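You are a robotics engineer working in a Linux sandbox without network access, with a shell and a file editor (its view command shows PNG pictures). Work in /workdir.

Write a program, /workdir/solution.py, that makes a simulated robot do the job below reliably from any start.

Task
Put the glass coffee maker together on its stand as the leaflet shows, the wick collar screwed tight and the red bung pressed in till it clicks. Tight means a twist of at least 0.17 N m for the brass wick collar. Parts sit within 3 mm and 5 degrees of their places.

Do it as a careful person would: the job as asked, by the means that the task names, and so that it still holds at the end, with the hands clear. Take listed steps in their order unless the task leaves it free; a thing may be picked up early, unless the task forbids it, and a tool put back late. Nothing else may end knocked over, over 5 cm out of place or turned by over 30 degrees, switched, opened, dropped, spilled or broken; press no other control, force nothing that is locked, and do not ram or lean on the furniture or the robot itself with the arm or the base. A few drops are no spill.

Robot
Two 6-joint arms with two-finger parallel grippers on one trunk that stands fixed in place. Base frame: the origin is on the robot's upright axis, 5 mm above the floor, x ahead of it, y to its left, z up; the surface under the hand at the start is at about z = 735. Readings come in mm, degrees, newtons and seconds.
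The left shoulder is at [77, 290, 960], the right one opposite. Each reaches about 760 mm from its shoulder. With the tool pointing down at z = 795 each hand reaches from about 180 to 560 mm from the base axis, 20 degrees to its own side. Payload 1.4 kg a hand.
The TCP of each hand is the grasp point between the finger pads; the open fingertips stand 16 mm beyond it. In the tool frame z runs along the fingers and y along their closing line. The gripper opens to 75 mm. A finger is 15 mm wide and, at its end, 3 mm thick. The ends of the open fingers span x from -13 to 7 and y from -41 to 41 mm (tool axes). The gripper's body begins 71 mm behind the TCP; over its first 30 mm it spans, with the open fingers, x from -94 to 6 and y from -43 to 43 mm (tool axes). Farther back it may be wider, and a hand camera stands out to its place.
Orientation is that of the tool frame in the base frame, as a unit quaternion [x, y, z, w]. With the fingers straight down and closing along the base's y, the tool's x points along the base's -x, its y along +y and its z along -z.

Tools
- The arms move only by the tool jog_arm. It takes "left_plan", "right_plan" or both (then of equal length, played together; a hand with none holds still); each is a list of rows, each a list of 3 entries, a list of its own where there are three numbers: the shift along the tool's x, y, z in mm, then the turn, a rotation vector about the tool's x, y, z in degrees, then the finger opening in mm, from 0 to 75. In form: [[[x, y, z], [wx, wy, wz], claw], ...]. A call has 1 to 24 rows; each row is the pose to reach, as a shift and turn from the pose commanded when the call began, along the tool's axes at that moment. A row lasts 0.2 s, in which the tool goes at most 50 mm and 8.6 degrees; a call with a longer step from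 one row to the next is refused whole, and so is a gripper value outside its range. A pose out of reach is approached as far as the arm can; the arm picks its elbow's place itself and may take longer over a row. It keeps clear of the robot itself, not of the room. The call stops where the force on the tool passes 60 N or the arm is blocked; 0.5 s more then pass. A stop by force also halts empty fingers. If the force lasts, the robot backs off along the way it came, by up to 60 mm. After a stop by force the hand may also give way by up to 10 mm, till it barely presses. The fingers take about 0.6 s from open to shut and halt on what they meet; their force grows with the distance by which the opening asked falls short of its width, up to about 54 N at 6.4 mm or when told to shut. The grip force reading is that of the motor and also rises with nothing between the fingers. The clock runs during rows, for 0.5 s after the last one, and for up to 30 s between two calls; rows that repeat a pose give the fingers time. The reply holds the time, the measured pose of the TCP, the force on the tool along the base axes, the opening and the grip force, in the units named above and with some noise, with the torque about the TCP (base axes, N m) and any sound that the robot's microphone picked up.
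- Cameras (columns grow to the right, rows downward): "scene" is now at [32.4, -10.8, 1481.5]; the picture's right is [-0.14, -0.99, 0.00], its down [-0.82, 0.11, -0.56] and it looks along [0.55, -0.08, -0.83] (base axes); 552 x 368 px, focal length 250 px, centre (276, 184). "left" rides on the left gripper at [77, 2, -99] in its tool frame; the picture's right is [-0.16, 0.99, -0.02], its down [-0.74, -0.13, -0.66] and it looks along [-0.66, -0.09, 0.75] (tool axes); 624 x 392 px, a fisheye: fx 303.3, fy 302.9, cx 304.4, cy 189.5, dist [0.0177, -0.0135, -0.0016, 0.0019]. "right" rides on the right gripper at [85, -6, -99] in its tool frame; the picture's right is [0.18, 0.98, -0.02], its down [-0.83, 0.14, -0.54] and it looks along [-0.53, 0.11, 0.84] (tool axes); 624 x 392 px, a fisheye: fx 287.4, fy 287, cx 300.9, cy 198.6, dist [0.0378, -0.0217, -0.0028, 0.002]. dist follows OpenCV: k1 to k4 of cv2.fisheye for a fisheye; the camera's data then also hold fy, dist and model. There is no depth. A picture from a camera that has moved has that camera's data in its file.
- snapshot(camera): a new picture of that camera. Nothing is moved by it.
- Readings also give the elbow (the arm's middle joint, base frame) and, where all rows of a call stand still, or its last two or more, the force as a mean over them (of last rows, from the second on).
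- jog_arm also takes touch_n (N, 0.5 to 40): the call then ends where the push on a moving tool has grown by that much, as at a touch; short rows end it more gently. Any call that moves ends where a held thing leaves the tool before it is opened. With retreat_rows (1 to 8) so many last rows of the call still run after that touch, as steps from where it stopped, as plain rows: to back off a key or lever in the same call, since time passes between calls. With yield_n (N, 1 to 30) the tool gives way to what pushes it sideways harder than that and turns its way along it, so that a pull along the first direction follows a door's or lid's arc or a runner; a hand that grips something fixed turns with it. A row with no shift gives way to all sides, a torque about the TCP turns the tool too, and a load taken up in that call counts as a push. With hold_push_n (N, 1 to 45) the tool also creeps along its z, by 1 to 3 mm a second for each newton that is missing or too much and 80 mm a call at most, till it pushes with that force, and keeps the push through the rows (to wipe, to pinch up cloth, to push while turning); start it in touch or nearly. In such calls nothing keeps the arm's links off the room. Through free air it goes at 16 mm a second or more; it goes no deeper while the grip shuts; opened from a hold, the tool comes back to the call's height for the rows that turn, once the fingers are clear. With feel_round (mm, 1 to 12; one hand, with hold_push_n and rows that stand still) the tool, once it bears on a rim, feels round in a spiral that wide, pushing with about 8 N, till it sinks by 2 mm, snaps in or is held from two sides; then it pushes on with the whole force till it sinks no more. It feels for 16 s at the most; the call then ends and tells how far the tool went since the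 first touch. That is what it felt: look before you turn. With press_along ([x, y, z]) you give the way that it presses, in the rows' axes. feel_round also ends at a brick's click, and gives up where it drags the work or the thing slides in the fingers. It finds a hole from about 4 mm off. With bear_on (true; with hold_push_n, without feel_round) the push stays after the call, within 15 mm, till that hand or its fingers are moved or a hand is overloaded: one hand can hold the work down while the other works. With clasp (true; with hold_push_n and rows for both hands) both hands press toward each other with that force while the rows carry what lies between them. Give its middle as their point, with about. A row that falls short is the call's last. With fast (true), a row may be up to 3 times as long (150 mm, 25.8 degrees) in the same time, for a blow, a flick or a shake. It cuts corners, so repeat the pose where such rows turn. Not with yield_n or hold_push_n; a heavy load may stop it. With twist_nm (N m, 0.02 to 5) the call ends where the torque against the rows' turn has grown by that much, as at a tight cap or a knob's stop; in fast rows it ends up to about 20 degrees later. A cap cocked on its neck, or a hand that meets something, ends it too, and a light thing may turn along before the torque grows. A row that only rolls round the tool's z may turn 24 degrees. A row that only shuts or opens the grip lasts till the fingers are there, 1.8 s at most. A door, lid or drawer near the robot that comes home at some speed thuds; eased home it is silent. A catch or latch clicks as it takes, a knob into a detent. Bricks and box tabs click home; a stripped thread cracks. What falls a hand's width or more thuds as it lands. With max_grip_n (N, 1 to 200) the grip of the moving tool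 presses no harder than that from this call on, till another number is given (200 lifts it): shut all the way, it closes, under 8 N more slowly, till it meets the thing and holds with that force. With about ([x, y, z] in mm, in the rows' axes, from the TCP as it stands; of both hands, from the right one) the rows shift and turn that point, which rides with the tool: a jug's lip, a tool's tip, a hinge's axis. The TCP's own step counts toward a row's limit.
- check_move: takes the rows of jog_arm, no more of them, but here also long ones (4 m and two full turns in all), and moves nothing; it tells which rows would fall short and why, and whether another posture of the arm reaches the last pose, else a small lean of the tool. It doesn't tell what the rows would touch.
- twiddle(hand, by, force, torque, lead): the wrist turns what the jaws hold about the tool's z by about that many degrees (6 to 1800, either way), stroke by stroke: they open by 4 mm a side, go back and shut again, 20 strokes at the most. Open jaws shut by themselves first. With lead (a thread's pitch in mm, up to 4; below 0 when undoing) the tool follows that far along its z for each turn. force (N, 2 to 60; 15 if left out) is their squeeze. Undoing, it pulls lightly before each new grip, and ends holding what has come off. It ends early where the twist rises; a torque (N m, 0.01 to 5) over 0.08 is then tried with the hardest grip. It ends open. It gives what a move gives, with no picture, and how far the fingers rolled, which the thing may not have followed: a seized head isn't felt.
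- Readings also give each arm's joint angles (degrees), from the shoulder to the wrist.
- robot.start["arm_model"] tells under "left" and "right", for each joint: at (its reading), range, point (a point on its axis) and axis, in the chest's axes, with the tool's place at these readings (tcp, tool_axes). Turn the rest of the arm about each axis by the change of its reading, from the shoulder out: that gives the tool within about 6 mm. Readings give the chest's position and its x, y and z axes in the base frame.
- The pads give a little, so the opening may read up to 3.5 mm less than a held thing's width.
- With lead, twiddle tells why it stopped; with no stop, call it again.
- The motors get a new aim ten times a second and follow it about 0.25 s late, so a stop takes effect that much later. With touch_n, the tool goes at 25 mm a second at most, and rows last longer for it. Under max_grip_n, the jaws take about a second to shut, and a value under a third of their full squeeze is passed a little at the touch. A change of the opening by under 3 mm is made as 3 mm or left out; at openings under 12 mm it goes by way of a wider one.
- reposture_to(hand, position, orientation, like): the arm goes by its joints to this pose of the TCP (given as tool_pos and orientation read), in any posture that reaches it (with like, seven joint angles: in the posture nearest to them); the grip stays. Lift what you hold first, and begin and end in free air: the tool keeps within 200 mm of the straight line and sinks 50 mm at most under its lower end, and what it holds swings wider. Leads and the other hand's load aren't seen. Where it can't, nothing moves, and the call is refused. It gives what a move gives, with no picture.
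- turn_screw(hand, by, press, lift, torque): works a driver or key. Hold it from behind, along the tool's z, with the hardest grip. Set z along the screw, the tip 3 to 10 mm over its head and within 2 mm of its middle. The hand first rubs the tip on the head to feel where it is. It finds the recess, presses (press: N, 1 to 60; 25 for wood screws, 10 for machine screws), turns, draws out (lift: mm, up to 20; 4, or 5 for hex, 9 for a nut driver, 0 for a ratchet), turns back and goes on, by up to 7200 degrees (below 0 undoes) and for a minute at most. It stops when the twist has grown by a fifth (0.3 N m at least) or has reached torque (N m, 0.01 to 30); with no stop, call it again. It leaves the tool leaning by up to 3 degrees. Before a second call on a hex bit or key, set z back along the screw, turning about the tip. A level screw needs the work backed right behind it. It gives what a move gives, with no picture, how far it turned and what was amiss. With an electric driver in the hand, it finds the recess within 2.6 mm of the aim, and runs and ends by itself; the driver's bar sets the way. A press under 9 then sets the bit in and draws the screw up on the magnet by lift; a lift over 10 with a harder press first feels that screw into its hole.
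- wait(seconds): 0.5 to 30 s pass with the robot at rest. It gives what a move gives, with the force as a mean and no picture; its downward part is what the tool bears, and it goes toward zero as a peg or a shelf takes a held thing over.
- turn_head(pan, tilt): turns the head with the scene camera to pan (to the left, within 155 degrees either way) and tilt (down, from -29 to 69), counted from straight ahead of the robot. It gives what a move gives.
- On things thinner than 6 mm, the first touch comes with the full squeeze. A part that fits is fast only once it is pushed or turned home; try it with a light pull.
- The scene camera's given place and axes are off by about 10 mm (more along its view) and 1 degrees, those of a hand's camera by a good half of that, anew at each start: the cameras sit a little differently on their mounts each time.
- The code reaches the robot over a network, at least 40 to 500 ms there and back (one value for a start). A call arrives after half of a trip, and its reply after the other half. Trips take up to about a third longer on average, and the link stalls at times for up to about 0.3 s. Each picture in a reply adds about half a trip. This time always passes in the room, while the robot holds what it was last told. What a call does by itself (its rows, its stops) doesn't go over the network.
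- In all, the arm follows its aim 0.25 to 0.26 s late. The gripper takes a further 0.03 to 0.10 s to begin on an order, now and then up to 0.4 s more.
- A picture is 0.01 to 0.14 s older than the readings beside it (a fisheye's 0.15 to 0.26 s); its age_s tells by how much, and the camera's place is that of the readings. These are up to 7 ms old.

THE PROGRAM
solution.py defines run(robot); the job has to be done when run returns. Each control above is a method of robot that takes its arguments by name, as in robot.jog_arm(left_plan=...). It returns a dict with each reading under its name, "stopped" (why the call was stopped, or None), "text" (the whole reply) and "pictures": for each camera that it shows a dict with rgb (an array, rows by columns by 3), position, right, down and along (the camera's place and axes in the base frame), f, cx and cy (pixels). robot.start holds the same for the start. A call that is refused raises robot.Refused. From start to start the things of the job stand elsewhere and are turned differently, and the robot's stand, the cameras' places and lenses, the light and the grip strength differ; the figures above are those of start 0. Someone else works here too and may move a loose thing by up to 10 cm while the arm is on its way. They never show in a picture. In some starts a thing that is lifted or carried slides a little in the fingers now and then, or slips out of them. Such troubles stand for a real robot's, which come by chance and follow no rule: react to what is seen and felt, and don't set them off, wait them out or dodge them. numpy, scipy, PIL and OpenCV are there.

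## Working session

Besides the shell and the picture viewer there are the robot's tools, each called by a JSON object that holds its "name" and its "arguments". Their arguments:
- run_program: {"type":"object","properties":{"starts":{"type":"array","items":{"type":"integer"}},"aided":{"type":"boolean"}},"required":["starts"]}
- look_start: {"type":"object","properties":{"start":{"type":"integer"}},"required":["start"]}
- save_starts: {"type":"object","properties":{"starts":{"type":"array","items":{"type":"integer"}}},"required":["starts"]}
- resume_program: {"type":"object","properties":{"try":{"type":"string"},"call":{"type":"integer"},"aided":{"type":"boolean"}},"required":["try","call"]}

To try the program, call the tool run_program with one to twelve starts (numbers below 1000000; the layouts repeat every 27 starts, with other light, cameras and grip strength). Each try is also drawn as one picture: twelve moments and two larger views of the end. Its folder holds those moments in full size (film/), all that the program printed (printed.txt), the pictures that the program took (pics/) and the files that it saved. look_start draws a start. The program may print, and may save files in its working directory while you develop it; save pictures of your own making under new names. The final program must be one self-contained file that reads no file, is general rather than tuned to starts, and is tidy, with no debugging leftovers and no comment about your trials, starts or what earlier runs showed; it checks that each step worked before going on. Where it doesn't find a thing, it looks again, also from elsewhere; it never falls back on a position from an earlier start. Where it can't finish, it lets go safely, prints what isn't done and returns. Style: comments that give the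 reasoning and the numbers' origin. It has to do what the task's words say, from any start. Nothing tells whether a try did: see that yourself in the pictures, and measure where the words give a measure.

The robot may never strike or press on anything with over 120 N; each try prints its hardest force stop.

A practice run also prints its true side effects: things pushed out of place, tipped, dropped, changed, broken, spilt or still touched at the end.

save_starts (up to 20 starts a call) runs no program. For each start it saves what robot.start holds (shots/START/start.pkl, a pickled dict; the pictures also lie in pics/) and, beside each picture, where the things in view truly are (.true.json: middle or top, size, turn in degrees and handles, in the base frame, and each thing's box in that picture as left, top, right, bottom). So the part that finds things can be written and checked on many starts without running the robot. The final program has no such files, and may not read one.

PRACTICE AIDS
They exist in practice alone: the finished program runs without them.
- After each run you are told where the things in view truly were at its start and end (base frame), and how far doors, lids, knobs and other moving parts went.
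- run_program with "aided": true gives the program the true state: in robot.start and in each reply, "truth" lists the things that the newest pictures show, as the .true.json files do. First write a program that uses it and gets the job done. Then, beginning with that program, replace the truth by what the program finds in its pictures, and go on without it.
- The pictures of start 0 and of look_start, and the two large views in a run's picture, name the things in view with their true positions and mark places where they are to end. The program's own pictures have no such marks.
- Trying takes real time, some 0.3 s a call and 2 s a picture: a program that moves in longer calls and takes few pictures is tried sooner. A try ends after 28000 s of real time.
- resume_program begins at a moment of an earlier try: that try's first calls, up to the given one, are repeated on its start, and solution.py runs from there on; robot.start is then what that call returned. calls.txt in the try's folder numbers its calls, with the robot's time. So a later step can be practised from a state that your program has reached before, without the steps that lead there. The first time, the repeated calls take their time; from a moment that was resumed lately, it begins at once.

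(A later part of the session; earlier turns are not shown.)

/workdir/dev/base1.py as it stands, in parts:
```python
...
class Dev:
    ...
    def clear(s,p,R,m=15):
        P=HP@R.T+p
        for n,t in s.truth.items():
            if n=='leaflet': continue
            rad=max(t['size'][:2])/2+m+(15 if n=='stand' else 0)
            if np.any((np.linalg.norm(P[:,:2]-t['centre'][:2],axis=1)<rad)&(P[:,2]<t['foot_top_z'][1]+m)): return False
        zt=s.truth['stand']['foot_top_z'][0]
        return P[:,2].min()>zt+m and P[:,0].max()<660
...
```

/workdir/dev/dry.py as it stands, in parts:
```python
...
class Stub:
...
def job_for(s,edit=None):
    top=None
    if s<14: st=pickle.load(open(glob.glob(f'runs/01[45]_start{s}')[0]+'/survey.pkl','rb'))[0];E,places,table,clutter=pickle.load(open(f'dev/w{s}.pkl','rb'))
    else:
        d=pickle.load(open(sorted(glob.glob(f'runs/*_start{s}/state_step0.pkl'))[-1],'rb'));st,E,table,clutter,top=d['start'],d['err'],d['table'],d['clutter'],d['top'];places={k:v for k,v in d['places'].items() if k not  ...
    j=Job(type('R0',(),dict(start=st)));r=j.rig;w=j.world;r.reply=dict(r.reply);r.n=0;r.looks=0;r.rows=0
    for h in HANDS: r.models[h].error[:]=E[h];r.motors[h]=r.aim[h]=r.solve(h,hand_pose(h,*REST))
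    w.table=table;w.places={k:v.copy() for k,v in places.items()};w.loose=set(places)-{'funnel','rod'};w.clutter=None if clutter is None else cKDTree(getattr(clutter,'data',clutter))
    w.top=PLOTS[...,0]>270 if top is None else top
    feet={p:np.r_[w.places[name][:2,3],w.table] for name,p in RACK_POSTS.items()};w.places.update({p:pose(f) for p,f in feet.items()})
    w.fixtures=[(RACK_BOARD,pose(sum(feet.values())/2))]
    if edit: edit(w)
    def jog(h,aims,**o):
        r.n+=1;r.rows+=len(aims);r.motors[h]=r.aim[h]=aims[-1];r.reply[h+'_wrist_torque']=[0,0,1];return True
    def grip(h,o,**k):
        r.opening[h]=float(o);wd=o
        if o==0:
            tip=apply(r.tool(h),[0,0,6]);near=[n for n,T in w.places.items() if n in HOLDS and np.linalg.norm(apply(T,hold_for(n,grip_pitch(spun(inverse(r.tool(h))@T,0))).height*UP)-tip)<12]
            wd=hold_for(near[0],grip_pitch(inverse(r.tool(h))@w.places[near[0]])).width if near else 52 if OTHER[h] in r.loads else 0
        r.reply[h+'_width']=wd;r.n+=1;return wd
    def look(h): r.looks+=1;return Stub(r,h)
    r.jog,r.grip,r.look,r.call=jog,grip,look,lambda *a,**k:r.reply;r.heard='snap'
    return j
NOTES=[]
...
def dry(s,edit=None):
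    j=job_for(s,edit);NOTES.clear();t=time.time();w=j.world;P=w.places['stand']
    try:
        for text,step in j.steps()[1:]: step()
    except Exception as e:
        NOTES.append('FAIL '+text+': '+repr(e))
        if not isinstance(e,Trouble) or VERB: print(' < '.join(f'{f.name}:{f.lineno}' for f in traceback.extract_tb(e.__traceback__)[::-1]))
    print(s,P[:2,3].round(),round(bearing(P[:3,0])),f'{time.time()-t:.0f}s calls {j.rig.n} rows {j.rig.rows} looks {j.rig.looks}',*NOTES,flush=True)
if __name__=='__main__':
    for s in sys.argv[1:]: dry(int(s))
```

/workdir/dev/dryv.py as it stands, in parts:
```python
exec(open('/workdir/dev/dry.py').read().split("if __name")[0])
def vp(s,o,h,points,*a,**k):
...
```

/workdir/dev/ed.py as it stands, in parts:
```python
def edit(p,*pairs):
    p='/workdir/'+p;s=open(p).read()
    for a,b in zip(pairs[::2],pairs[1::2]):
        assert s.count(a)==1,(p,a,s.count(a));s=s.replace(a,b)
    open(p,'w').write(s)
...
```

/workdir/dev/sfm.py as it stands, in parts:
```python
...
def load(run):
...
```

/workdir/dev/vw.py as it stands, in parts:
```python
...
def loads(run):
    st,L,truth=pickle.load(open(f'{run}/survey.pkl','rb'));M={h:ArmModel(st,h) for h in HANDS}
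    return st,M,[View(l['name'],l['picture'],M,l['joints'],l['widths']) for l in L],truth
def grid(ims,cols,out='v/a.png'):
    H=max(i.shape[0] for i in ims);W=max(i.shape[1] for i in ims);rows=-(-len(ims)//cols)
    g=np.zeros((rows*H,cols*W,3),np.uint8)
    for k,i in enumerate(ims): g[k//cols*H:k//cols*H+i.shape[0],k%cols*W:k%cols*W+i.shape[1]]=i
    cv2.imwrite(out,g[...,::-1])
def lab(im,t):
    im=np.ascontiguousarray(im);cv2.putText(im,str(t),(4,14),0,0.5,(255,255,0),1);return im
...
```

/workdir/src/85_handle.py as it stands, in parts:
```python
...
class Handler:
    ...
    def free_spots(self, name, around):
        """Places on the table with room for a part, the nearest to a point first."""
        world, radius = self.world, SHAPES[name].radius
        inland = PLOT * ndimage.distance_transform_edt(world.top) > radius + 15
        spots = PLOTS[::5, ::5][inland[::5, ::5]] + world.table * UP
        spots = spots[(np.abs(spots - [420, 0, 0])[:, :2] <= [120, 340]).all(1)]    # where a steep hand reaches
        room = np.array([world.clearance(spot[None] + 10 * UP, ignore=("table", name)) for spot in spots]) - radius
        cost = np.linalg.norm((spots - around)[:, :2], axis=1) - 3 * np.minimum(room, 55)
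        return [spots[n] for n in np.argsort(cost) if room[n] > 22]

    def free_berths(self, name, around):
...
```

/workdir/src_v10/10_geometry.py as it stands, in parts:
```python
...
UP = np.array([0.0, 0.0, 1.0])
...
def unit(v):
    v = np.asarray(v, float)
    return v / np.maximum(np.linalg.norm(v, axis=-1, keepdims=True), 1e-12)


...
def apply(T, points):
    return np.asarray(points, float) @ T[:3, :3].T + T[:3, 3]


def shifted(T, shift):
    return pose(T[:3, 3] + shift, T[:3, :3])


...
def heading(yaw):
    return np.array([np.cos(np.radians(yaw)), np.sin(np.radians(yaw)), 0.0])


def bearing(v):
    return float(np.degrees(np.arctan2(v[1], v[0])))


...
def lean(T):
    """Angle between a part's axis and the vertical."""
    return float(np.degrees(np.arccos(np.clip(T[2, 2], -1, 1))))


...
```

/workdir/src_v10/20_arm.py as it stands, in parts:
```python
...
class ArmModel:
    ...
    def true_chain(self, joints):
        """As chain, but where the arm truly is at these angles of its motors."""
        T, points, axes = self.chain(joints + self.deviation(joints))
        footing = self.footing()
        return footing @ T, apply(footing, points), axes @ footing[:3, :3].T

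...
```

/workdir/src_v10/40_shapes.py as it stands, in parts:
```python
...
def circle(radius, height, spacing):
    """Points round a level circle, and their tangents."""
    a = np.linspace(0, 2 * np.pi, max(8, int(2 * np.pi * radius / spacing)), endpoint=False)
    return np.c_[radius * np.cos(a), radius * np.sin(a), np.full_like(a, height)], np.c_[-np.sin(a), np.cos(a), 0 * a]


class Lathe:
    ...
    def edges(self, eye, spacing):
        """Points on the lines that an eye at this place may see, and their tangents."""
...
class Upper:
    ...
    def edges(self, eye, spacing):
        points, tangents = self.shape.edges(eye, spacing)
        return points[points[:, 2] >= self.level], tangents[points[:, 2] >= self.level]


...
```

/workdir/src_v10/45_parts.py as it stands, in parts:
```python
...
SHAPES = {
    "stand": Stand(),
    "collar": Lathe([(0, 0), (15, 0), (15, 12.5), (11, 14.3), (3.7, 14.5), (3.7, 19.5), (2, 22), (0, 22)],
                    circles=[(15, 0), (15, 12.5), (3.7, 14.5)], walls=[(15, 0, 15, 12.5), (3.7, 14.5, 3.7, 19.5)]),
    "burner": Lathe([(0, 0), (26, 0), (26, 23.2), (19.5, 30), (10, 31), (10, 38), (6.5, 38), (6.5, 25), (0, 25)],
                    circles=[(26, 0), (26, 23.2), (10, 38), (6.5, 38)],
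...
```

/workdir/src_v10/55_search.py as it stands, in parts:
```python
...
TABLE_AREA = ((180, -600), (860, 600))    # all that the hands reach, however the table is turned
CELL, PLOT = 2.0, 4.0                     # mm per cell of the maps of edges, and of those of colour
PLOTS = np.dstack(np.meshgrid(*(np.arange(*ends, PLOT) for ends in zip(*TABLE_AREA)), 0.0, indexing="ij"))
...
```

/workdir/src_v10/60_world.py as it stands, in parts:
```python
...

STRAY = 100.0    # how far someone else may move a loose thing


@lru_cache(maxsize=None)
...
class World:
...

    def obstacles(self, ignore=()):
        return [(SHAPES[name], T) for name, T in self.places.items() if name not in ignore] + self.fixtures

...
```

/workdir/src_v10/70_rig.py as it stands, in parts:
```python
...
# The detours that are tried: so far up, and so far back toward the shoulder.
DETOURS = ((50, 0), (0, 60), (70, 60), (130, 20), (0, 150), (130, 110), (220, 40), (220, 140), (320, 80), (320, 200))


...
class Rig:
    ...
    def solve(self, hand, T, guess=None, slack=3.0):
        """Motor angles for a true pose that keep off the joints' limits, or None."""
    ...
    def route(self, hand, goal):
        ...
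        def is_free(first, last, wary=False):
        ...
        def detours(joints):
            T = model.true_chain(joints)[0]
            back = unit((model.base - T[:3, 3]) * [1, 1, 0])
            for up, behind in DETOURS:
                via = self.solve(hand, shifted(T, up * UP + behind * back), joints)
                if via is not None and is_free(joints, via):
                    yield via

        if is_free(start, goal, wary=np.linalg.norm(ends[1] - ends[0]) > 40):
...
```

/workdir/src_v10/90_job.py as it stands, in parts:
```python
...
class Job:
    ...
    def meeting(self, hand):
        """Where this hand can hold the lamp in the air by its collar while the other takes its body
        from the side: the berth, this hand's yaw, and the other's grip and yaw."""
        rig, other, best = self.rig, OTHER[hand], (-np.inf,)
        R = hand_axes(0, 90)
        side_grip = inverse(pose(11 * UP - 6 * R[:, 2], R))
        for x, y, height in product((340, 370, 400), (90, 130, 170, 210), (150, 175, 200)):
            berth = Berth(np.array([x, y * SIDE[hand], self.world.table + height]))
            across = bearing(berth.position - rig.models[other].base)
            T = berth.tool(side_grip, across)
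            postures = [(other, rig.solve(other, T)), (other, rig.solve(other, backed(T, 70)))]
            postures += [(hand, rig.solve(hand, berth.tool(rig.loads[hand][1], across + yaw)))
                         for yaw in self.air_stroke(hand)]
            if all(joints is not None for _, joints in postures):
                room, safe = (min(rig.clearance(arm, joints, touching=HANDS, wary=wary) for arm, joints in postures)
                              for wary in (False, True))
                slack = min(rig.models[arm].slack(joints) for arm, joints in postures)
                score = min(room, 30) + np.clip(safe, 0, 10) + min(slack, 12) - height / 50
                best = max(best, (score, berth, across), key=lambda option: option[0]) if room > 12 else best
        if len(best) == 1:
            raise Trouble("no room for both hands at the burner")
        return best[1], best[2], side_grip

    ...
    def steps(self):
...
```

```bash
cd /workdir && cat > dev/dry4.py <<'EOF'
exec(open('/workdir/dev/dry.py').read().split("if __name__")[0])
def paths(s):
    j=job_for(s);NOTES.clear();r=j.rig;w=j.world;P=[];jog=r.jog;t=time.time()
    def jg(h,aims,**o):
        if h in r.loads:
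            n,g=r.loads[h];pts=np.array([(r.models[h].true_chain(a)[0]@g)[:3,3] for a in [r.motors[h],*aims]]);le=[lean(r.models[h].true_chain(a)[0]@g) for a in aims]
            P.append((n,pts,max(le)))
        return jog(h,aims,**o)
    r.jog=jg;places=dict(w.places)
    try:
        for text,step in j.steps()[1:]: step()
    except Exception as e:
        NOTES.append('FAIL '+text+': '+repr(e))
        if not isinstance(e,Trouble): traceback.print_exc()
    top=ndimage.binary_fill_holes(w.top);inl=PLOT*(ndimage.distance_transform_edt(np.pad(top,1))[1:-1,1:-1]-ndimage.distance_transform_edt(~top))
    def inland(p): return ndimage.map_coordinates(inl,((p[:,:2]-TABLE_AREA[0])/PLOT).T,order=1,mode='nearest')
    out=[];tot={}
    for n in ('burner','collar','lamp','globe','bung','funnel','rod','lid'):
        Q=[p for m,p,_ in P if m==n]
        if not Q: continue
        d=np.concatenate([np.diff(p,axis=0) for p in Q]);p=np.concatenate([p[1:] for p in Q]);L=np.linalg.norm(d,axis=1);hgt=p[:,2]-w.table
        tot[n]=(L.sum(),L@hgt/L.sum(),hgt.max(),inland(p).min(),max(l for m,_,l in P if m==n))
        out.append('%s L%.0f h%.0f/%.0f in%.0f t%.0f|'%(n[:3],*tot[n]))
    print(s,'%.0fs'%(time.time()-t),*out,*[x for x in NOTES if 'FAIL' in x or 'RRT' in x or 'put' in x],flush=True)
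    sc=0.55;px=lambda p:np.stack([(500-p[...,1])*sc,(720-p[...,0])*sc],-1).round().astype(int)
    im=np.zeros((int(560*sc),int(1000*sc),3),np.uint8);yy,xx=np.mgrid[:im.shape[0],:im.shape[1]]
    im[:]=np.where(inland(np.stack([720-yy.ravel()/sc,500-xx.ravel()/sc],1)).reshape(yy.shape)>0,70,20)[...,None]
    for n,T in places.items():
        for q in px(apply(T,SHAPES[n].edges(np.array([0,0,3000.]),3.)[0])): cv2.circle(im,tuple(map(int,q)),0,(200,200,200),-1)
    for n,p,_ in P:
        for a,b in zip(p[:-1],p[1:]):
            c=cv2.applyColorMap(np.uint8([[np.clip((b[2]-w.table)/300*255,0,255)]]),cv2.COLORMAP_JET)[0,0][::-1];cv2.line(im,tuple(map(int,px(a))),tuple(map(int,px(b))),tuple(map(int,c)),2 if n=='lamp' else 1)
    pickle.dump((lab(im,s),tot),open(f'v/path{s}.pkl','wb'))
if __name__=='__main__':
    if sys.argv[1]=='show':
        D=[pickle.load(open(f'v/path{s}.pkl','rb')) for s in sys.argv[2:]];grid([d[0] for d in D[:12]],3)
        for n in ('burner','collar','lamp','globe','bung','funnel','rod','lid'):
            a=np.array([d[1][n] for d in D if n in d[1]])
            if len(a): print(n,len(a),'L %.0f meanh %.0f maxh %.0f/%.0f inland min %.0f  n<50: %d lean %.0f'%(a[:,0].mean(),a[:,1].mean(),a[:,2].mean(),a[:,2].max(),a[:,3].min(),(a[:,3]<50).sum(),a[:,4].max()))
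    else:
        for s in sys.argv[1:]: paths(int(s))
EOF
ls -d runs/*/state_step0.pkl | sed 's/.*start\([0-9]*\)\/.*/\1/' | sort -n | uniq | tr '\n' ' '
cat > dev/pathall.sh <<'EOF'
cd /workdir; A="27 28 29 30 31 32 33 34 35 36 37 38"; B="39 40 41 42 43 44 45 46 47 48 49 50"
OMP_NUM_THREADS=1 python3 dev/dry4.py $A > v/d1.txt 2>&1 & OMP_NUM_THREADS=1 python3 dev/dry4.py $B > v/d2.txt 2>&1; wait; cat v/d1.txt v/d2.txt; python3 dev/dry4.py show $B $A
EOF
sh dev/pathall.sh
```

```text
0 1 2 3 4 5 6 7 8 9 10 11 12 13 14 15 16 17 18 22 27 28 29 30 31 32 33 34 35 36 37 38 39 40 41 42 43 44 45 46 47 48 49 50 58 61 63 68 95 Traceback (most recent call last):
  File "/workdir/dev/dry4.py", line 11, in paths
    for text,step in j.steps()[1:]: step()
                                    ~~~~^^
  File "/workdir/src/90_job.py", line 198, in screw_collar
    self.start_collar()
    ~~~~~~~~~~~~~~~~~^^
  File "/workdir/src/90_job.py", line 60, in start_collar
    hand = self.workplace("burner")
  File "/workdir/src/90_job.py", line 51, in workplace
    spots = handler.free_spots(name, np.array([380, 200 * SIDE[hands[0]], 0]))
  File "/workdir/src/85_handle.py", line 169, in free_spots
    spots = PLOTS[::5, ::5][inland[::5, ::5]] + world.table * UP
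            ~~~~~~~~~~~~~~~^^^^^^^^^^^^^^^^^^
IndexError: boolean index did not match indexed array along axis 0; size of axis is 34 but size of corresponding boolean axis is 25
27 0s FAIL Screwing the wick collar tight: IndexError('boolean index did not match indexed array along axis 0; size of axis is 34 but size of corresponding boolean axis is 25')
Traceback (most recent call last):
  File "/workdir/dev/dry4.py", line 11, in paths
    for text,step in j.steps()[1:]: step()
                                    ~~~~^^
  File "/workdir/src/90_job.py", line 263, in slide_lamp
    self.place_lamp()
    ~~~~~~~~~~~~~~~^^
  File "/workdir/src/90_job.py", line 223, in place_lamp
    hand = handler.fetch("lamp", flat_berth(self.guide(52), pitches=(50, 56)))
  File "/workdir/src/85_handle.py", line 325, in fetch
    self.put(hand, self.stopover(name, goal, reaches))
                   ~~~~~~~~~~~~~^^^^^^^^^^^^^^^^^^^^^
  File "/workdir/src/85_handle.py", line 183, in stopover
    for spot in self.free_spots(name, goal.position * [0.85, 0.7, 1])[::3] if name not in RACK_FOOT else ():
                ~~~~~~~~~~~~~~~^^^^^^^^^^^^^^^^^^^^^^^^^^^^^^^^^^^^^^
  File "/workdir/src/85_handle.py", line 169, in free_spots
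    spots = PLOTS[::5, ::5][inland[::5, ::5]] + world.table * UP
            ~~~~~~~~~~~~~~~^^^^^^^^^^^^^^^^^^
IndexError: boolean index did not match indexed array along axis 0; size of axis is 34 but size of corresponding boolean axis is 25
The wick collar holds a twist of 1.00 N m.
28 5s col L573 h123/188 in79 t0| lam L358 h118/165 in0 t0| FAIL Sliding the burner under the ring: IndexError('boolean index did not match indexed array along axis 0; size of axis is 34 but size of corresponding boolean axis is 25')
Traceback (most recent call last):
  File "/workdir/dev/dry4.py", line 11, in paths
    for text,step in j.steps()[1:]: step()
                                    ~~~~^^
  File "/workdir/src/90_job.py", line 263, in slide_lamp
    self.place_lamp()
    ~~~~~~~~~~~~~~~^^
  File "/workdir/src/90_job.py", line 223, in place_lamp
    hand = handler.fetch("lamp", flat_berth(self.guide(52), pitches=(50, 56)))
  File "/workdir/src/85_handle.py", line 325, in fetch
    self.put(hand, self.stopover(name, goal, reaches))
                   ~~~~~~~~~~~~~^^^^^^^^^^^^^^^^^^^^^
  File "/workdir/src/85_handle.py", line 183, in stopover
    for spot in self.free_spots(name, goal.position * [0.85, 0.7, 1])[::3] if name not in RACK_FOOT else ():
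                ~~~~~~~~~~~~~~~^^^^^^^^^^^^^^^^^^^^^^^^^^^^^^^^^^^^^^
  File "/workdir/src/85_handle.py", line 169, in free_spots
    spots = PLOTS[::5, ::5][inland[::5, ::5]] + world.table * UP
            ~~~~~~~~~~~~~~~^^^^^^^^^^^^^^^^^^
IndexError: boolean index did not match indexed array along axis 0; size of axis is 34 but size of corresponding boolean axis is 25
The wick collar holds a twist of 1.00 N m.
29 6s col L470 h113/188 in100 t0| lam L301 h105/175 in67 t0| FAIL Sliding the burner under the ring: IndexError('boolean index did not match indexed array along axis 0; size of axis is 34 but size of corresponding boolean axis is 25')
Traceback (most recent call last):
  File "/workdir/dev/dry4.py", line 11, in paths
    for text,step in j.steps()[1:]: step()
                                    ~~~~^^
  File "/workdir/src/90_job.py", line 263, in slide_lamp
    self.place_lamp()
    ~~~~~~~~~~~~~~~^^
  File "/workdir/src/90_job.py", line 223, in place_lamp
    hand = handler.fetch("lamp", flat_berth(self.guide(52), pitches=(50, 56)))
  File "/workdir/src/85_handle.py", line 325, in fetch
    self.put(hand, self.stopover(name, goal, reaches))
                   ~~~~~~~~~~~~~^^^^^^^^^^^^^^^^^^^^^
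  File "/workdir/src/85_handle.py", line 183, in stopover
    for spot in self.free_spots(name, goal.position * [0.85, 0.7, 1])[::3] if name not in RACK_FOOT else ():
                ~~~~~~~~~~~~~~~^^^^^^^^^^^^^^^^^^^^^^^^^^^^^^^^^^^^^^
  File "/workdir/src/85_handle.py", line 169, in free_spots
    spots = PLOTS[::5, ::5][inland[::5, ::5]] + world.table * UP
            ~~~~~~~~~~~~~~~^^^^^^^^^^^^^^^^^^
IndexError: boolean index did not match indexed array along axis 0; size of axis is 34 but size of corresponding boolean axis is 25
The wick collar holds a twist of 1.00 N m.
30 6s col L522 h107/165 in81 t0| lam L291 h125/200 in112 t0| FAIL Sliding the burner under the ring: IndexError('boolean index did not match indexed array along axis 0; size of axis is 34 but size of corresponding boolean axis is 25')
Traceback (most recent call last):
  File "/workdir/dev/dry4.py", line 41, in <module>
    for s in sys.argv[1:]: paths(int(s))
                           ~~~~~^^^^^^^^
  File "/workdir/dev/dry4.py", line 3, in paths
    j=job_for(s);NOTES.clear();r=j.rig;w=j.world;P=[];jog=r.jog;t=time.time()
  File "<string>", line 13, in job_for
KeyError: 'top'
Traceback (most recent call last):
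  File "/workdir/dev/dry4.py", line 11, in paths
    for text,step in j.steps()[1:]: step()
                                    ~~~~^^
  File "/workdir/src/90_job.py", line 198, in screw_collar
    self.start_collar()
    ~~~~~~~~~~~~~~~~~^^
  File "/workdir/src/90_job.py", line 60, in start_collar
    hand = self.workplace("burner")
  File "/workdir/src/90_job.py", line 51, in workplace
    spots = handler.free_spots(name, np.array([380, 200 * SIDE[hands[0]], 0]))
  File "/workdir/src/85_handle.py", line 169, in free_spots
    spots = PLOTS[::5, ::5][inland[::5, ::5]] + world.table * UP
            ~~~~~~~~~~~~~~~^^^^^^^^^^^^^^^^^^
IndexError: boolean index did not match indexed array along axis 0; size of axis is 34 but size of corresponding boolean axis is 25
39 0s FAIL Screwing the wick collar tight: IndexError('boolean index did not match indexed array along axis 0; size of axis is 34 but size of corresponding boolean axis is 25')
Traceback (most recent call last):
  File "/workdir/dev/dry4.py", line 11, in paths
    for text,step in j.steps()[1:]: step()
                                    ~~~~^^
  File "/workdir/src/90_job.py", line 263, in slide_lamp
    self.place_lamp()
    ~~~~~~~~~~~~~~~^^
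  File "/workdir/src/90_job.py", line 223, in place_lamp
    hand = handler.fetch("lamp", flat_berth(self.guide(52), pitches=(50, 56)))
  File "/workdir/src/85_handle.py", line 325, in fetch
    self.put(hand, self.stopover(name, goal, reaches))
                   ~~~~~~~~~~~~~^^^^^^^^^^^^^^^^^^^^^
  File "/workdir/src/85_handle.py", line 183, in stopover
    for spot in self.free_spots(name, goal.position * [0.85, 0.7, 1])[::3] if name not in RACK_FOOT else ():
                ~~~~~~~~~~~~~~~^^^^^^^^^^^^^^^^^^^^^^^^^^^^^^^^^^^^^^
  File "/workdir/src/85_handle.py", line 169, in free_spots
    spots = PLOTS[::5, ::5][inland[::5, ::5]] + world.table * UP
            ~~~~~~~~~~~~~~~^^^^^^^^^^^^^^^^^^
IndexError: boolean index did not match indexed array along axis 0; size of axis is 34 but size of corresponding boolean axis is 25
The wick collar holds a twist of 1.00 N m.
40 5s col L508 h107/165 in89 t0| lam L247 h115/200 in124 t0| FAIL Sliding the burner under the ring: IndexError('boolean index did not match indexed array along axis 0; size of axis is 34 but size of corresponding boolean axis is 25')
The wick collar holds a twist of 1.00 N m.
The bung has clicked.
41 32s col L554 h117/188 in87 t0| lam L1106 h114/191 in77 t2| glo L373 h92/143 in58 t1| bun L955 h121/269 in32 t4| fun L627 h172/238 in99 t0| rod L861 h295/461 in126 t22| lid L638 h235/357 in92 t8| put380,100 put400,80
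The wick collar holds a twist of 1.00 N m.
The bung has clicked.
42 29s col L475 h104/165 in25 t0| lam L1070 h104/175 in22 t5| glo L506 h103/143 in83 t0| bun L481 h166/269 in158 t0| fun L596 h173/253 in170 t0| rod L620 h226/349 in170 t22| lid L601 h230/356 in50 t8| put320,-80
The wick collar holds a twist of 1.00 N m.
The bung has clicked.
43 30s bur L468 h107/186 in51 t0| col L597 h126/188 in15 t0| lam L1091 h108/175 in42 t3| glo L430 h102/143 in150 t0| bun L460 h163/269 in58 t0| fun L607 h173/253 in150 t0| rod L598 h233/349 in150 t22| lid L605 h239/357 in72 t8| put320,140 put300,-120
The wick collar holds a twist of 1.00 N m.
The bung has clicked.
44 30s col L401 h102/165 in57 t0| lam L1133 h111/175 in42 t0| glo L399 h100/142 in137 t0| bun L512 h163/269 in110 t0| fun L592 h172/253 in160 t0| rod L591 h222/349 in160 t22| lid L568 h231/363 in127 t8| put340,-40
The wick collar holds a twist of 1.00 N m.
The bung has clicked.
45 30s col L550 h114/168 in80 t0| lam L1018 h108/200 in70 t1| glo L410 h90/143 in117 t0| bun L558 h163/269 in65 t0| fun L593 h173/253 in162 t0| rod L588 h231/349 in162 t22| lid L635 h243/362 in74 t8| put320,-20
The wick collar holds a twist of 1.00 N m.
The bung has clicked.
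46 30s bur L364 h74/126 in87 t0| col L543 h114/188 in60 t0| lam L979 h97/165 in48 t2| glo L550 h105/143 in120 t0| bun L471 h154/259 in123 t0| fun L538 h170/253 in221 t0| rod L593 h224/349 in177 t22| lid L535 h230/363 in91 t8| put440,140 put360,-40
The wick collar holds a twist of 1.00 N m.
The bung has clicked.
47 33s col L1114 h112/195 in-12 t1| lam L1075 h114/200 in50 t0| glo L443 h102/143 in129 t0| bun L477 h169/269 in125 t0| fun L595 h173/253 in182 t0| rod L621 h226/349 in176 t22| lid L578 h227/356 in60 t8| put300,120 put340,-20
The wick collar holds a twist of 1.00 N m.
The bung has clicked.
48 30s col L529 h114/188 in126 t0| lam L1120 h109/191 in50 t1| glo L393 h89/143 in128 t0| bun L622 h166/264 in70 t0| fun L535 h170/253 in159 t0| rod L563 h221/349 in160 t22| lid L552 h230/363 in71 t8| put360,60
The wick collar holds a twist of 1.00 N m.
The bung has clicked.
49 31s col L1238 h122/189 in-33 t0| lam L1076 h108/175 in-17 t0| glo L452 h89/142 in72 t0| bun L489 h162/269 in52 t0| fun L602 h173/253 in162 t0| rod L594 h223/349 in162 t22| lid L547 h232/363 in144 t8| put300,-100 put340,20
The wick collar holds a twist of 1.00 N m.
The bung has clicked.
50 28s col L541 h117/188 in31 t0| lam L1144 h110/175 in-6 t5| glo L432 h101/143 in111 t0| bun L432 h166/269 in133 t0| fun L623 h173/253 in177 t0| rod L611 h234/349 in178 t22| lid L599 h230/357 in34 t8| put300,-80Traceback (most recent call last):
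  File "/workdir/dev/dry4.py", line 36, in <module>
    D=[pickle.load(open(f'v/path{s}.pkl','rb')) for s in sys.argv[2:]];grid([d[0] for d in D[:12]],3)
                   ~~~~^^^^^^^^^^^^^^^^^^^^^^^
FileNotFoundError: [Errno 2] No such file or directory: 'v/path31.pkl'
```

```bash
cd /workdir && sed -i "s/d\['clutter'\],d\['top'\];places/d['clutter'],d.get('top');places/; s/w.top=PLOTS\[...,0\]>270 if top is None else top/w.top=PLOTS[...,0]>255 if top is None or top.shape!=PLOTS.shape[:2] else top/" dev/dry.py && sed -i 's/cat v\/d1.txt v\/d2.txt;/cat v\/d1.txt v\/d2.txt | grep -v "^The";/' dev/pathall.sh && sh dev/pathall.sh
```

```text
27 33s bur L948 h141/186 in41 t0| col L666 h122/169 in48 t0| lam L1114 h109/175 in71 t0| glo L507 h107/142 in233 t0| bun L455 h166/269 in147 t0| fun L568 h172/253 in232 t0| rod L592 h223/349 in224 t22| lid L641 h244/362 in116 t8| put360,300 put360,-80
28 31s col L573 h123/188 in117 t0| lam L1176 h107/165 in46 t0| glo L486 h90/143 in225 t0| bun L677 h238/389 in195 t8| fun L607 h174/253 in181 t0| rod L615 h226/349 in206 t22| lid L559 h229/363 in106 t8| put340,-80
29 31s col L470 h113/188 in72 t0| lam L1128 h106/175 in42 t0| glo L376 h90/143 in245 t0| bun L458 h164/269 in181 t0| fun L600 h173/253 in215 t0| rod L600 h223/349 in189 t22| lid L574 h230/363 in143 t8| put360,-60
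30 29s col L522 h107/165 in28 t0| lam L1039 h110/200 in27 t1| glo L433 h101/142 in218 t0| bun L450 h157/269 in181 t0| fun L622 h173/253 in210 t0| rod L610 h223/349 in211 t22| lid L661 h247/362 in63 t8| put320,20
31 31s bur L484 h105/186 in86 t0| col L494 h110/168 in70 t0| lam L1018 h108/200 in33 t1| glo L476 h102/143 in201 t0| bun L439 h166/269 in210 t0| fun L615 h173/254 in193 t0| rod L603 h223/349 in194 t22| lid L593 h232/364 in151 t8| put380,220 put320,-60
32 32s bur L480 h97/165 in85 t0| col L280 h77/118 in94 t0| lam L995 h102/175 in33 t2| glo L465 h102/143 in212 t0| bun L506 h169/269 in214 t0| fun L578 h172/253 in195 t0| rod L607 h225/349 in183 t22| lid L533 h231/363 in104 t8| put360,240 put320,-60
33 28s col L604 h128/188 in31 t0| lam L999 h102/175 in46 t2| glo L429 h102/142 in200 t0| bun L458 h178/271 in185 t0| fun L606 h173/253 in217 t0| rod L600 h223/349 in219 t22| lid L587 h238/362 in97 t8| put340,20
34 28s col L605 h123/188 in112 t0| lam L1090 h103/165 in48 t0| glo L485 h104/142 in224 t0| bun L534 h164/269 in110 t0| fun L597 h173/253 in210 t0| rod L627 h226/349 in186 t22| lid L554 h232/363 in164 t8| put340,-20
35 33s bur L458 h90/165 in84 t0| col L402 h103/165 in146 t0| lam L1068 h104/175 in34 t2| glo L437 h90/143 in213 t0| bun L540 h165/269 in126 t0| fun L574 h172/253 in195 t0| rod L571 h231/349 in196 t22| lid L582 h224/363 in126 t8| put420,280 put320,-80
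36 32s col L594 h122/188 in64 t0| lam L1018 h112/200 in24 t1| glo L394 h101/142 in190 t0| bun L537 h162/269 in13 t0| fun L626 h173/253 in195 t0| rod L612 h223/349 in196 t22| lid L666 h255/362 in72 t8| put320,60
37 34s bur L482 h84/126 in7 t0| col L659 h126/169 in24 t0| lam L1021 h109/200 in11 t0| glo L476 h103/143 in195 t0| bun L456 h158/269 in176 t0| fun L594 h172/253 in185 t0| rod L620 h226/349 in187 t22| lid L595 h239/362 in88 t8| put320,60 put300,0
38 39s bur L493 h106/186 in61 t1| col L1152 h115/177 in19 t9| lam L979 h106/200 in27 t2| glo L359 h90/142 in199 t0| bun L457 h163/269 in62 t0| fun L646 h174/253 in196 t0| rod L604 h227/349 in197 t22| lid L606 h240/362 in79 t8| put360,280 put300,100 put320,20
39 31s bur L477 h104/186 in87 t0| col L544 h118/188 in109 t0| lam L943 h100/175 in47 t0| glo L486 h90/142 in211 t0| bun L495 h161/269 in53 t0| fun L580 h172/253 in218 t0| rod L619 h225/349 in198 t22| lid L572 h232/363 in174 t8| put380,200 put340,0
40 32s col L508 h107/165 in13 t0| lam L939 h104/200 in-0 t3| glo L441 h101/143 in186 t0| bun L434 h172/269 in196 t0| fun L653 h175/253 in186 t0| rod L605 h225/343 in186 t22| lid L661 h240/362 in113 t8| put300,100
41 34s col L554 h117/188 in87 t0| lam L1106 h114/191 in77 t2| glo L373 h92/143 in58 t1| bun L955 h121/269 in32 t4| fun L627 h172/238 in99 t0| rod L861 h295/461 in126 t22| lid L638 h235/357 in92 t8| put380,100 put400,80
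42 30s col L475 h104/165 in25 t0| lam L1070 h104/175 in22 t5| glo L506 h103/143 in83 t0| bun L481 h166/269 in158 t0| fun L596 h173/253 in170 t0| rod L620 h226/349 in170 t22| lid L601 h230/356 in50 t8| put320,-80
43 31s bur L468 h107/186 in51 t0| col L597 h126/188 in15 t0| lam L1091 h108/175 in42 t3| glo L430 h102/143 in150 t0| bun L460 h163/269 in58 t0| fun L607 h173/253 in150 t0| rod L598 h233/349 in150 t22| lid L605 h239/357 in72 t8| put320,140 put300,-120
44 30s col L401 h102/165 in57 t0| lam L1133 h111/175 in42 t0| glo L399 h100/142 in137 t0| bun L512 h163/269 in110 t0| fun L592 h172/253 in160 t0| rod L591 h222/349 in160 t22| lid L568 h231/363 in127 t8| put340,-40
45 30s col L550 h114/168 in80 t0| lam L1018 h108/200 in70 t1| glo L410 h90/143 in117 t0| bun L558 h163/269 in65 t0| fun L593 h173/253 in162 t0| rod L588 h231/349 in162 t22| lid L635 h243/362 in74 t8| put320,-20
46 30s bur L364 h74/126 in87 t0| col L543 h114/188 in60 t0| lam L979 h97/165 in48 t2| glo L550 h105/143 in120 t0| bun L471 h154/259 in123 t0| fun L538 h170/253 in221 t0| rod L593 h224/349 in177 t22| lid L535 h230/363 in91 t8| put440,140 put360,-40
47 34s col L1114 h112/195 in-12 t1| lam L1075 h114/200 in50 t0| glo L443 h102/143 in129 t0| bun L477 h169/269 in125 t0| fun L595 h173/253 in182 t0| rod L621 h226/349 in176 t22| lid L578 h227/356 in60 t8| put300,120 put340,-20
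48 30s col L529 h114/188 in126 t0| lam L1120 h109/191 in50 t1| glo L393 h89/143 in128 t0| bun L622 h166/264 in70 t0| fun L535 h170/253 in159 t0| rod L563 h221/349 in160 t22| lid L552 h230/363 in71 t8| put360,60
49 32s col L1238 h122/189 in-33 t0| lam L1076 h108/175 in-17 t0| glo L452 h89/142 in72 t0| bun L489 h162/269 in52 t0| fun L602 h173/253 in162 t0| rod L594 h223/349 in162 t22| lid L547 h232/363 in144 t8| put300,-100 put340,20
50 31s col L541 h117/188 in31 t0| lam L1144 h110/175 in-6 t5| glo L432 h101/143 in111 t0| bun L432 h166/269 in133 t0| fun L623 h173/253 in177 t0| rod L611 h234/349 in178 t22| lid L599 h230/357 in34 t8| put300,-80
burner 9 L 517 meanh 101 maxh 168/186 inland min 7  n<50: 2 lean 1
collar 24 L 609 meanh 114 maxh 177/195 inland min -33  n<50: 11 lean 9
lamp 24 L 1056 meanh 107 maxh 183/200 inland min -17  n<50: 20 lean 5
globe 24 L 443 meanh 98 maxh 143/143 inland min 58  n<50: 0 lean 1
bung 24 L 515 meanh 166 maxh 274/389 inland min 13  n<50: 2 lean 8
funnel 24 L 599 meanh 173 maxh 253/254 inland min 99  n<50: 0 lean 0
rod 24 L 614 meanh 228 maxh 354/461 inland min 126  n<50: 0 lean 22
lid 24 L 593 meanh 235 maxh 361/364 inland min 34  n<50: 2 lean 8
```

View /workdir/v/a.png

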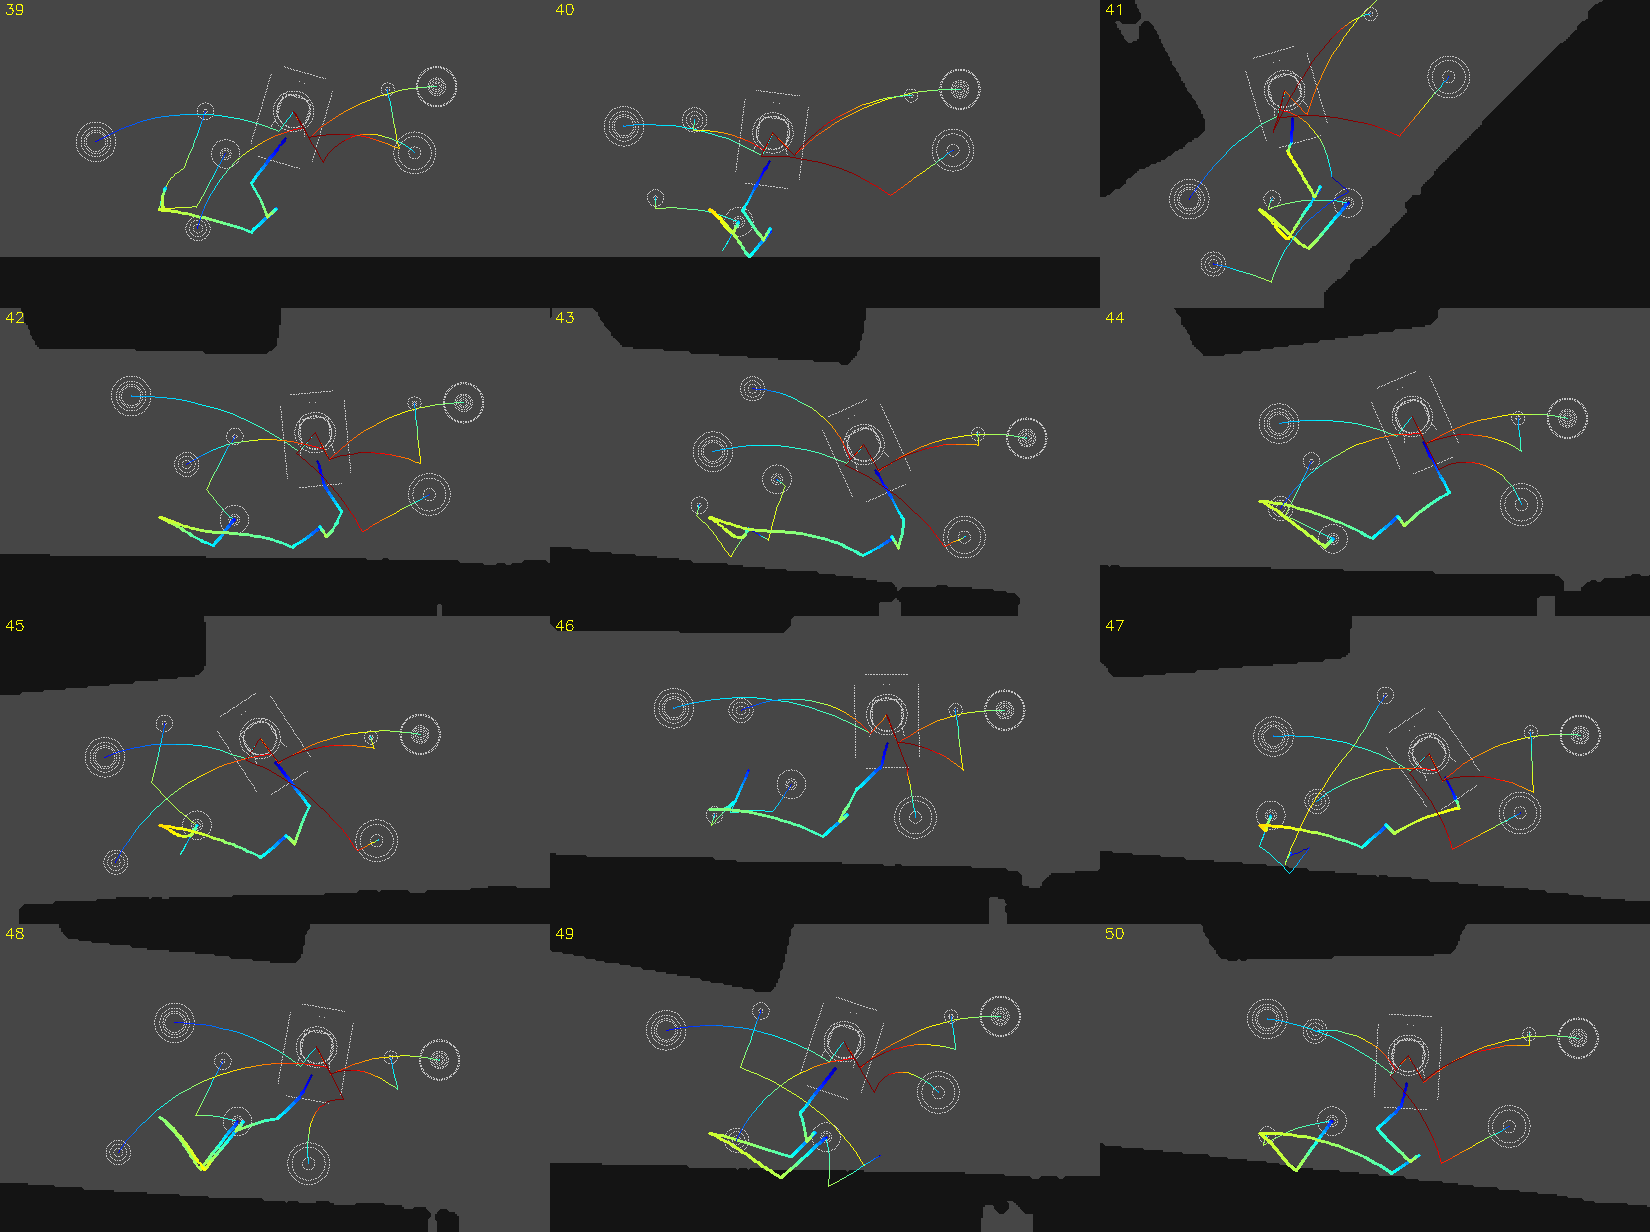

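```bash
cd /workdir && grep -n "world.top\|\.top\b" src/*.py dev/h.py dev/kv.py dev/dry.py && cat > /tmp/e.py <<'EOF'
exec(open('dev/ed.py').read())
edit('src/60_world.py',
'''    def obstacles(self, ignore=()):
''','''    def inland(self, points):
        """How far these points are from the nearest edge of the table's free top, seen from above."""
        plots = (np.asarray(points)[:, :2] - TABLE_AREA[0]) / PLOT
        return PLOT * ndimage.map_coordinates(ndimage.distance_transform_edt(self.top), plots.T, order=1)

    def obstacles(self, ignore=()):
''',
'''STRAY = 100.0    # how far someone else may move a loose thing
''','''STRAY = 100.0     # how far someone else may move a loose thing
INLAND = 100.0    # a part that falls may skid this far, so loads are kept that far from the table's edge if they can be
''')
edit('src/70_rig.py',
'''            back = unit((model.base - T[:3, 3]) * [1, 1, 0])
            for up, behind in DETOURS:
                via = self.solve(hand, shifted(T, up * UP + behind * back), joints)
                if via is not None and is_free(joints, via):
                    yield via
''','''            backs = np.array([heading(bearing(model.base - T[:3, 3]) + aside) for aside in (0, 30, -30, 55, -55)])
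            for up, behind in DETOURS:
                shifts = up * UP + behind * backs
                if hand in self.loads:
                    here, *there = self.world.inland((T @ self.loads[hand][1])[:3, 3] + [0 * UP, *shifts])
                    shifts = shifts[np.array(there) >= min(here - 15, INLAND)]
                via = self.solve(hand, shifted(T, shifts[0]), joints) if len(shifts) else None
                if via is not None and is_free(joints, via):
                    yield via
''',
'''DETOURS = ((50, 0), (0, 60), (70, 60), (130, 20), (0, 150), (130, 110), (220, 40), (220, 140), (320, 80), (320, 200))
''','''DETOURS = ((50, 0), (0, 60), (85, 0), (70, 60), (130, 20), (120, 60), (0, 150), (130, 110), (220, 40), (220, 140),
           (320, 80), (320, 200))
''')
edit('src/85_handle.py',
'''        inland = PLOT * ndimage.distance_transform_edt(world.top) > radius + 15
        spots = PLOTS[::5, ::5][inland[::5, ::5]] + world.table * UP
''','''        spots = PLOTS[::5, ::5].reshape(-1, 3) + world.table * UP
''',
'''        cost = np.linalg.norm((spots - around)[:, :2], axis=1) - 3 * np.minimum(room, 55)
        return [spots[n] for n in np.argsort(cost) if room[n] > 22]
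''','''        inland = world.inland(spots)
        cost = np.hypot(*(spots - around)[:, :2].T) - 3 * np.minimum(room, 55) - 3 * np.minimum(inland, INLAND)
        return [spots[n] for n in np.argsort(cost) if room[n] > 22 and inland[n] > radius + 15]
''')
edit('src/90_job.py',
'''                score = min(room, 30) + np.clip(safe, 0, 10) + min(slack, 12) - height / 50
''','''                inland = min(*self.world.inland([berth.position]), INLAND)
                score = min(room, 30) + np.clip(safe, 0, 10) + min(slack, 12) + inland / 6 - height / 25
''')
EOF
python3 /tmp/e.py && sh dev/pathall.sh
```

```text
src/60_world.py:49:        self.top = None        # which plots are the table's free top
src/80_sight.py:178:        world.top = ~ndimage.binary_dilation(ndimage.binary_opening(covered, np.ones((3, 3))), iterations=2)
src/80_sight.py:348:        gaps = ndimage.label(~world.top)[0]
src/80_sight.py:349:        area = world.top | (np.bincount(gaps.ravel())[gaps] < (100 / PLOT) ** 2)    # so small a gap may be the part
src/80_sight.py:350:        covered = area & (cover(views, world.table, world.top, world.obstacles([name])) > 0.6)
src/85_handle.py:168:        inland = PLOT * ndimage.distance_transform_edt(world.top) > radius + 15
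dev/h.py:52:      top=w.top,table=w.table,places=w.places,loose=w.loose,fixtures=[(s.radius,s.height,T) for s,T in w.fixtures],clutter=None if w.clutter is None else np.array(w.clutter.data),truth=r.robot.truth,n=r.robot.n)
dev/h.py:59:    w.top=d['top'] if 'top' in d else pickle.load(open('/workdir/dev/top11.pkl','rb'))
dev/kv.py:28:    w.top=d.get('top');S=Sight(r);return r,S,Handler(r,S)
dev/dry.py:17:    w.top=PLOTS[...,0]>255 if top is None or top.shape!=PLOTS.shape[:2] else top
27 36s bur L883 h124/174 in90 t0| col L714 h130/188 in96 t0| lam L1040 h103/175 in96 t0| glo L507 h107/142 in233 t0| bun L455 h166/269 in147 t0| fun L568 h172/253 in232 t0| rod L592 h223/349 in224 t22| lid L641 h244/362 in116 t8| put360,300 put360,-80
28 34s col L478 h115/168 in132 t0| lam L1099 h108/200 in98 t3| glo L486 h90/143 in225 t0| bun L578 h213/344 in214 t8| fun L607 h174/253 in181 t0| rod L615 h226/349 in206 t22| lid L559 h229/363 in106 t8| put360,-60
29 33s col L318 h87/143 in87 t0| lam L1029 h99/175 in86 t0| glo L376 h90/143 in245 t0| bun L458 h164/269 in181 t0| fun L600 h173/253 in215 t0| rod L578 h229/349 in232 t22| lid L574 h230/363 in143 t8| put360,-60
30 33s col L479 h107/165 in76 t0| lam L1084 h107/200 in69 t0| glo L433 h101/142 in218 t0| bun L450 h157/269 in181 t0| fun L622 h173/253 in210 t0| rod L595 h229/349 in211 t22| lid L607 h231/362 in81 t8| put360,-80
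31 35s bur L492 h108/186 in91 t0| col L510 h116/188 in106 t0| lam L938 h102/200 in86 t0| glo L476 h102/143 in201 t0| bun L439 h166/269 in210 t0| fun L615 h173/254 in193 t0| rod L608 h230/349 in194 t22| lid L593 h232/364 in151 t8| put380,220 put360,80
32 34s bur L480 h97/165 in85 t0| col L310 h91/155 in108 t0| lam L918 h101/200 in93 t0| glo L465 h102/143 in212 t0| bun L506 h169/269 in214 t0| fun L578 h172/253 in195 t0| rod L577 h228/349 in196 t22| lid L533 h231/363 in104 t8| put360,240 put360,20
33 33s col L604 h128/188 in37 t0| lam L957 h105/225 in88 t2| glo L429 h102/142 in200 t0| bun L419 h168/269 in235 t0| fun L606 h173/253 in217 t0| rod L584 h229/349 in219 t22| lid L572 h236/362 in116 t8| put340,20
34 32s col L540 h118/188 in112 t0| lam L1028 h105/200 in99 t0| glo L485 h104/142 in224 t0| bun L534 h164/269 in110 t0| fun L597 h173/253 in210 t0| rod L593 h229/349 in211 t22| lid L554 h232/363 in164 t8| put360,0
35 38s bur L425 h83/155 in127 t0| col L421 h110/168 in168 t0| lam L947 h94/150 in96 t0| glo L437 h90/143 in213 t0| bun L540 h165/269 in126 t0| fun L574 h172/253 in195 t0| rod L581 h228/349 in186 t22| lid L582 h224/363 in126 t8| put420,280 put360,-40
36 37s col L595 h122/188 in71 t0| lam L1033 h109/200 in66 t6| glo L394 h101/142 in190 t0| bun L537 h162/269 in13 t0| fun L626 h173/253 in195 t0| rod L600 h229/349 in196 t22| lid L651 h243/363 in108 t8| put360,140
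37 38s bur L483 h107/176 in102 t0| col L573 h124/188 in170 t0| lam L1072 h110/200 in101 t0| glo L476 h103/143 in195 t0| bun L456 h158/269 in176 t0| fun L594 h172/253 in185 t0| rod L590 h228/349 in187 t22| lid L582 h237/362 in108 t8| put440,140 put360,-100
38 41s bur L466 h104/186 in72 t1| col L990 h110/188 in95 t2| lam L861 h98/200 in84 t1| glo L359 h90/142 in199 t0| bun L457 h163/269 in62 t0| fun L646 h174/253 in196 t0| rod L604 h227/349 in197 t22| lid L592 h238/362 in99 t8| put360,280 put400,180 put340,20
39 33s bur L483 h107/186 in92 t0| col L544 h118/188 in109 t0| lam L870 h94/175 in103 t5| glo L486 h90/142 in211 t0| bun L495 h161/269 in53 t0| fun L580 h172/253 in218 t0| rod L583 h228/349 in219 t22| lid L572 h232/363 in174 t8| put380,200 put360,40
40 35s col L451 h106/165 in65 t0| lam L987 h106/200 in65 t0| glo L441 h101/143 in186 t0| bun L422 h169/269 in196 t0| fun L653 h175/253 in186 t0| rod L605 h225/343 in186 t22| lid L661 h240/362 in113 t8| put360,-20
41 36s col L459 h108/165 in91 t0| lam L990 h105/191 in79 t2| glo L373 h92/143 in58 t1| bun L955 h121/269 in32 t4| fun L627 h172/238 in99 t0| rod L756 h268/416 in131 t22| lid L638 h235/357 in92 t8| put380,100 put400,80
42 31s col L432 h104/165 in72 t0| lam L940 h96/175 in72 t1| glo L506 h103/143 in83 t0| bun L481 h166/269 in158 t0| fun L596 h173/253 in170 t0| rod L590 h228/349 in170 t22| lid L729 h273/426 in112 t8| put380,60
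43 36s bur L431 h99/186 in59 t0| col L548 h122/188 in73 t0| lam L959 h102/191 in71 t0| glo L430 h102/143 in150 t0| bun L460 h163/269 in58 t0| fun L607 h173/253 in150 t0| rod L604 h229/349 in150 t22| lid L591 h237/357 in92 t8| put340,120 put340,20
44 33s col L416 h110/168 in57 t0| lam L1016 h102/175 in57 t0| glo L399 h100/142 in137 t0| bun L512 h163/269 in110 t0| fun L592 h172/253 in160 t0| rod L596 h228/349 in160 t22| lid L571 h226/363 in127 t8| put340,-40
45 34s col L507 h115/168 in80 t0| lam L929 h101/200 in99 t0| glo L410 h90/143 in117 t0| bun L558 h163/269 in65 t0| fun L593 h173/253 in162 t0| rod L573 h228/349 in162 t22| lid L620 h241/362 in92 t8| put320,-20
46 35s bur L419 h97/186 in116 t0| col L463 h107/188 in79 t0| lam L884 h92/155 in106 t2| glo L550 h105/143 in120 t0| bun L471 h154/259 in123 t0| fun L538 h170/253 in221 t0| rod L554 h226/349 in223 t22| lid L535 h230/363 in91 t8| put440,140 put380,-20
47 37s col L1069 h110/188 in77 t0| lam L983 h108/201 in76 t0| glo L443 h102/143 in129 t0| bun L477 h169/269 in125 t0| fun L595 h173/253 in182 t0| rod L590 h228/349 in183 t22| lid L643 h259/406 in116 t8| put360,20 put360,0
48 35s col L434 h108/168 in142 t0| lam L940 h100/200 in114 t0| glo L393 h89/143 in128 t0| bun L622 h166/264 in70 t0| fun L535 h170/253 in159 t0| rod L562 h226/349 in160 t22| lid L552 h230/363 in71 t8| put360,60
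49 36s col L963 h105/155 in37 t0| lam L952 h97/156 in49 t0| glo L452 h89/142 in72 t0| bun L489 h162/269 in52 t0| fun L602 h173/253 in162 t0| rod L598 h229/349 in162 t22| lid L547 h232/363 in144 t8| put360,-100 put340,20
50 32s col L378 h93/143 in49 t0| lam L1014 h110/225 in49 t1| glo L432 h101/143 in111 t0| bun L432 h166/269 in133 t0| fun L623 h173/253 in177 t0| rod L614 h230/349 in178 t22| lid L608 h235/358 in104 t8| put380,80
burner 9 L 507 meanh 103 maxh 178/186 inland min 59  n<50: 0 lean 1
collar 24 L 550 meanh 111 maxh 173/188 inland min 37  n<50: 3 lean 2
lamp 24 L 978 meanh 102 maxh 190/225 inland min 49  n<50: 2 lean 6
globe 24 L 443 meanh 98 maxh 143/143 inland min 58  n<50: 0 lean 1
bung 24 L 508 meanh 164 maxh 272/344 inland min 13  n<50: 2 lean 8
funnel 24 L 599 meanh 173 maxh 253/254 inland min 99  n<50: 0 lean 0
rod 24 L 598 meanh 230 maxh 352/416 inland min 131  n<50: 0 lean 22
lid 24 L 596 meanh 237 maxh 366/426 inland min 71  n<50: 0 lean 8
```

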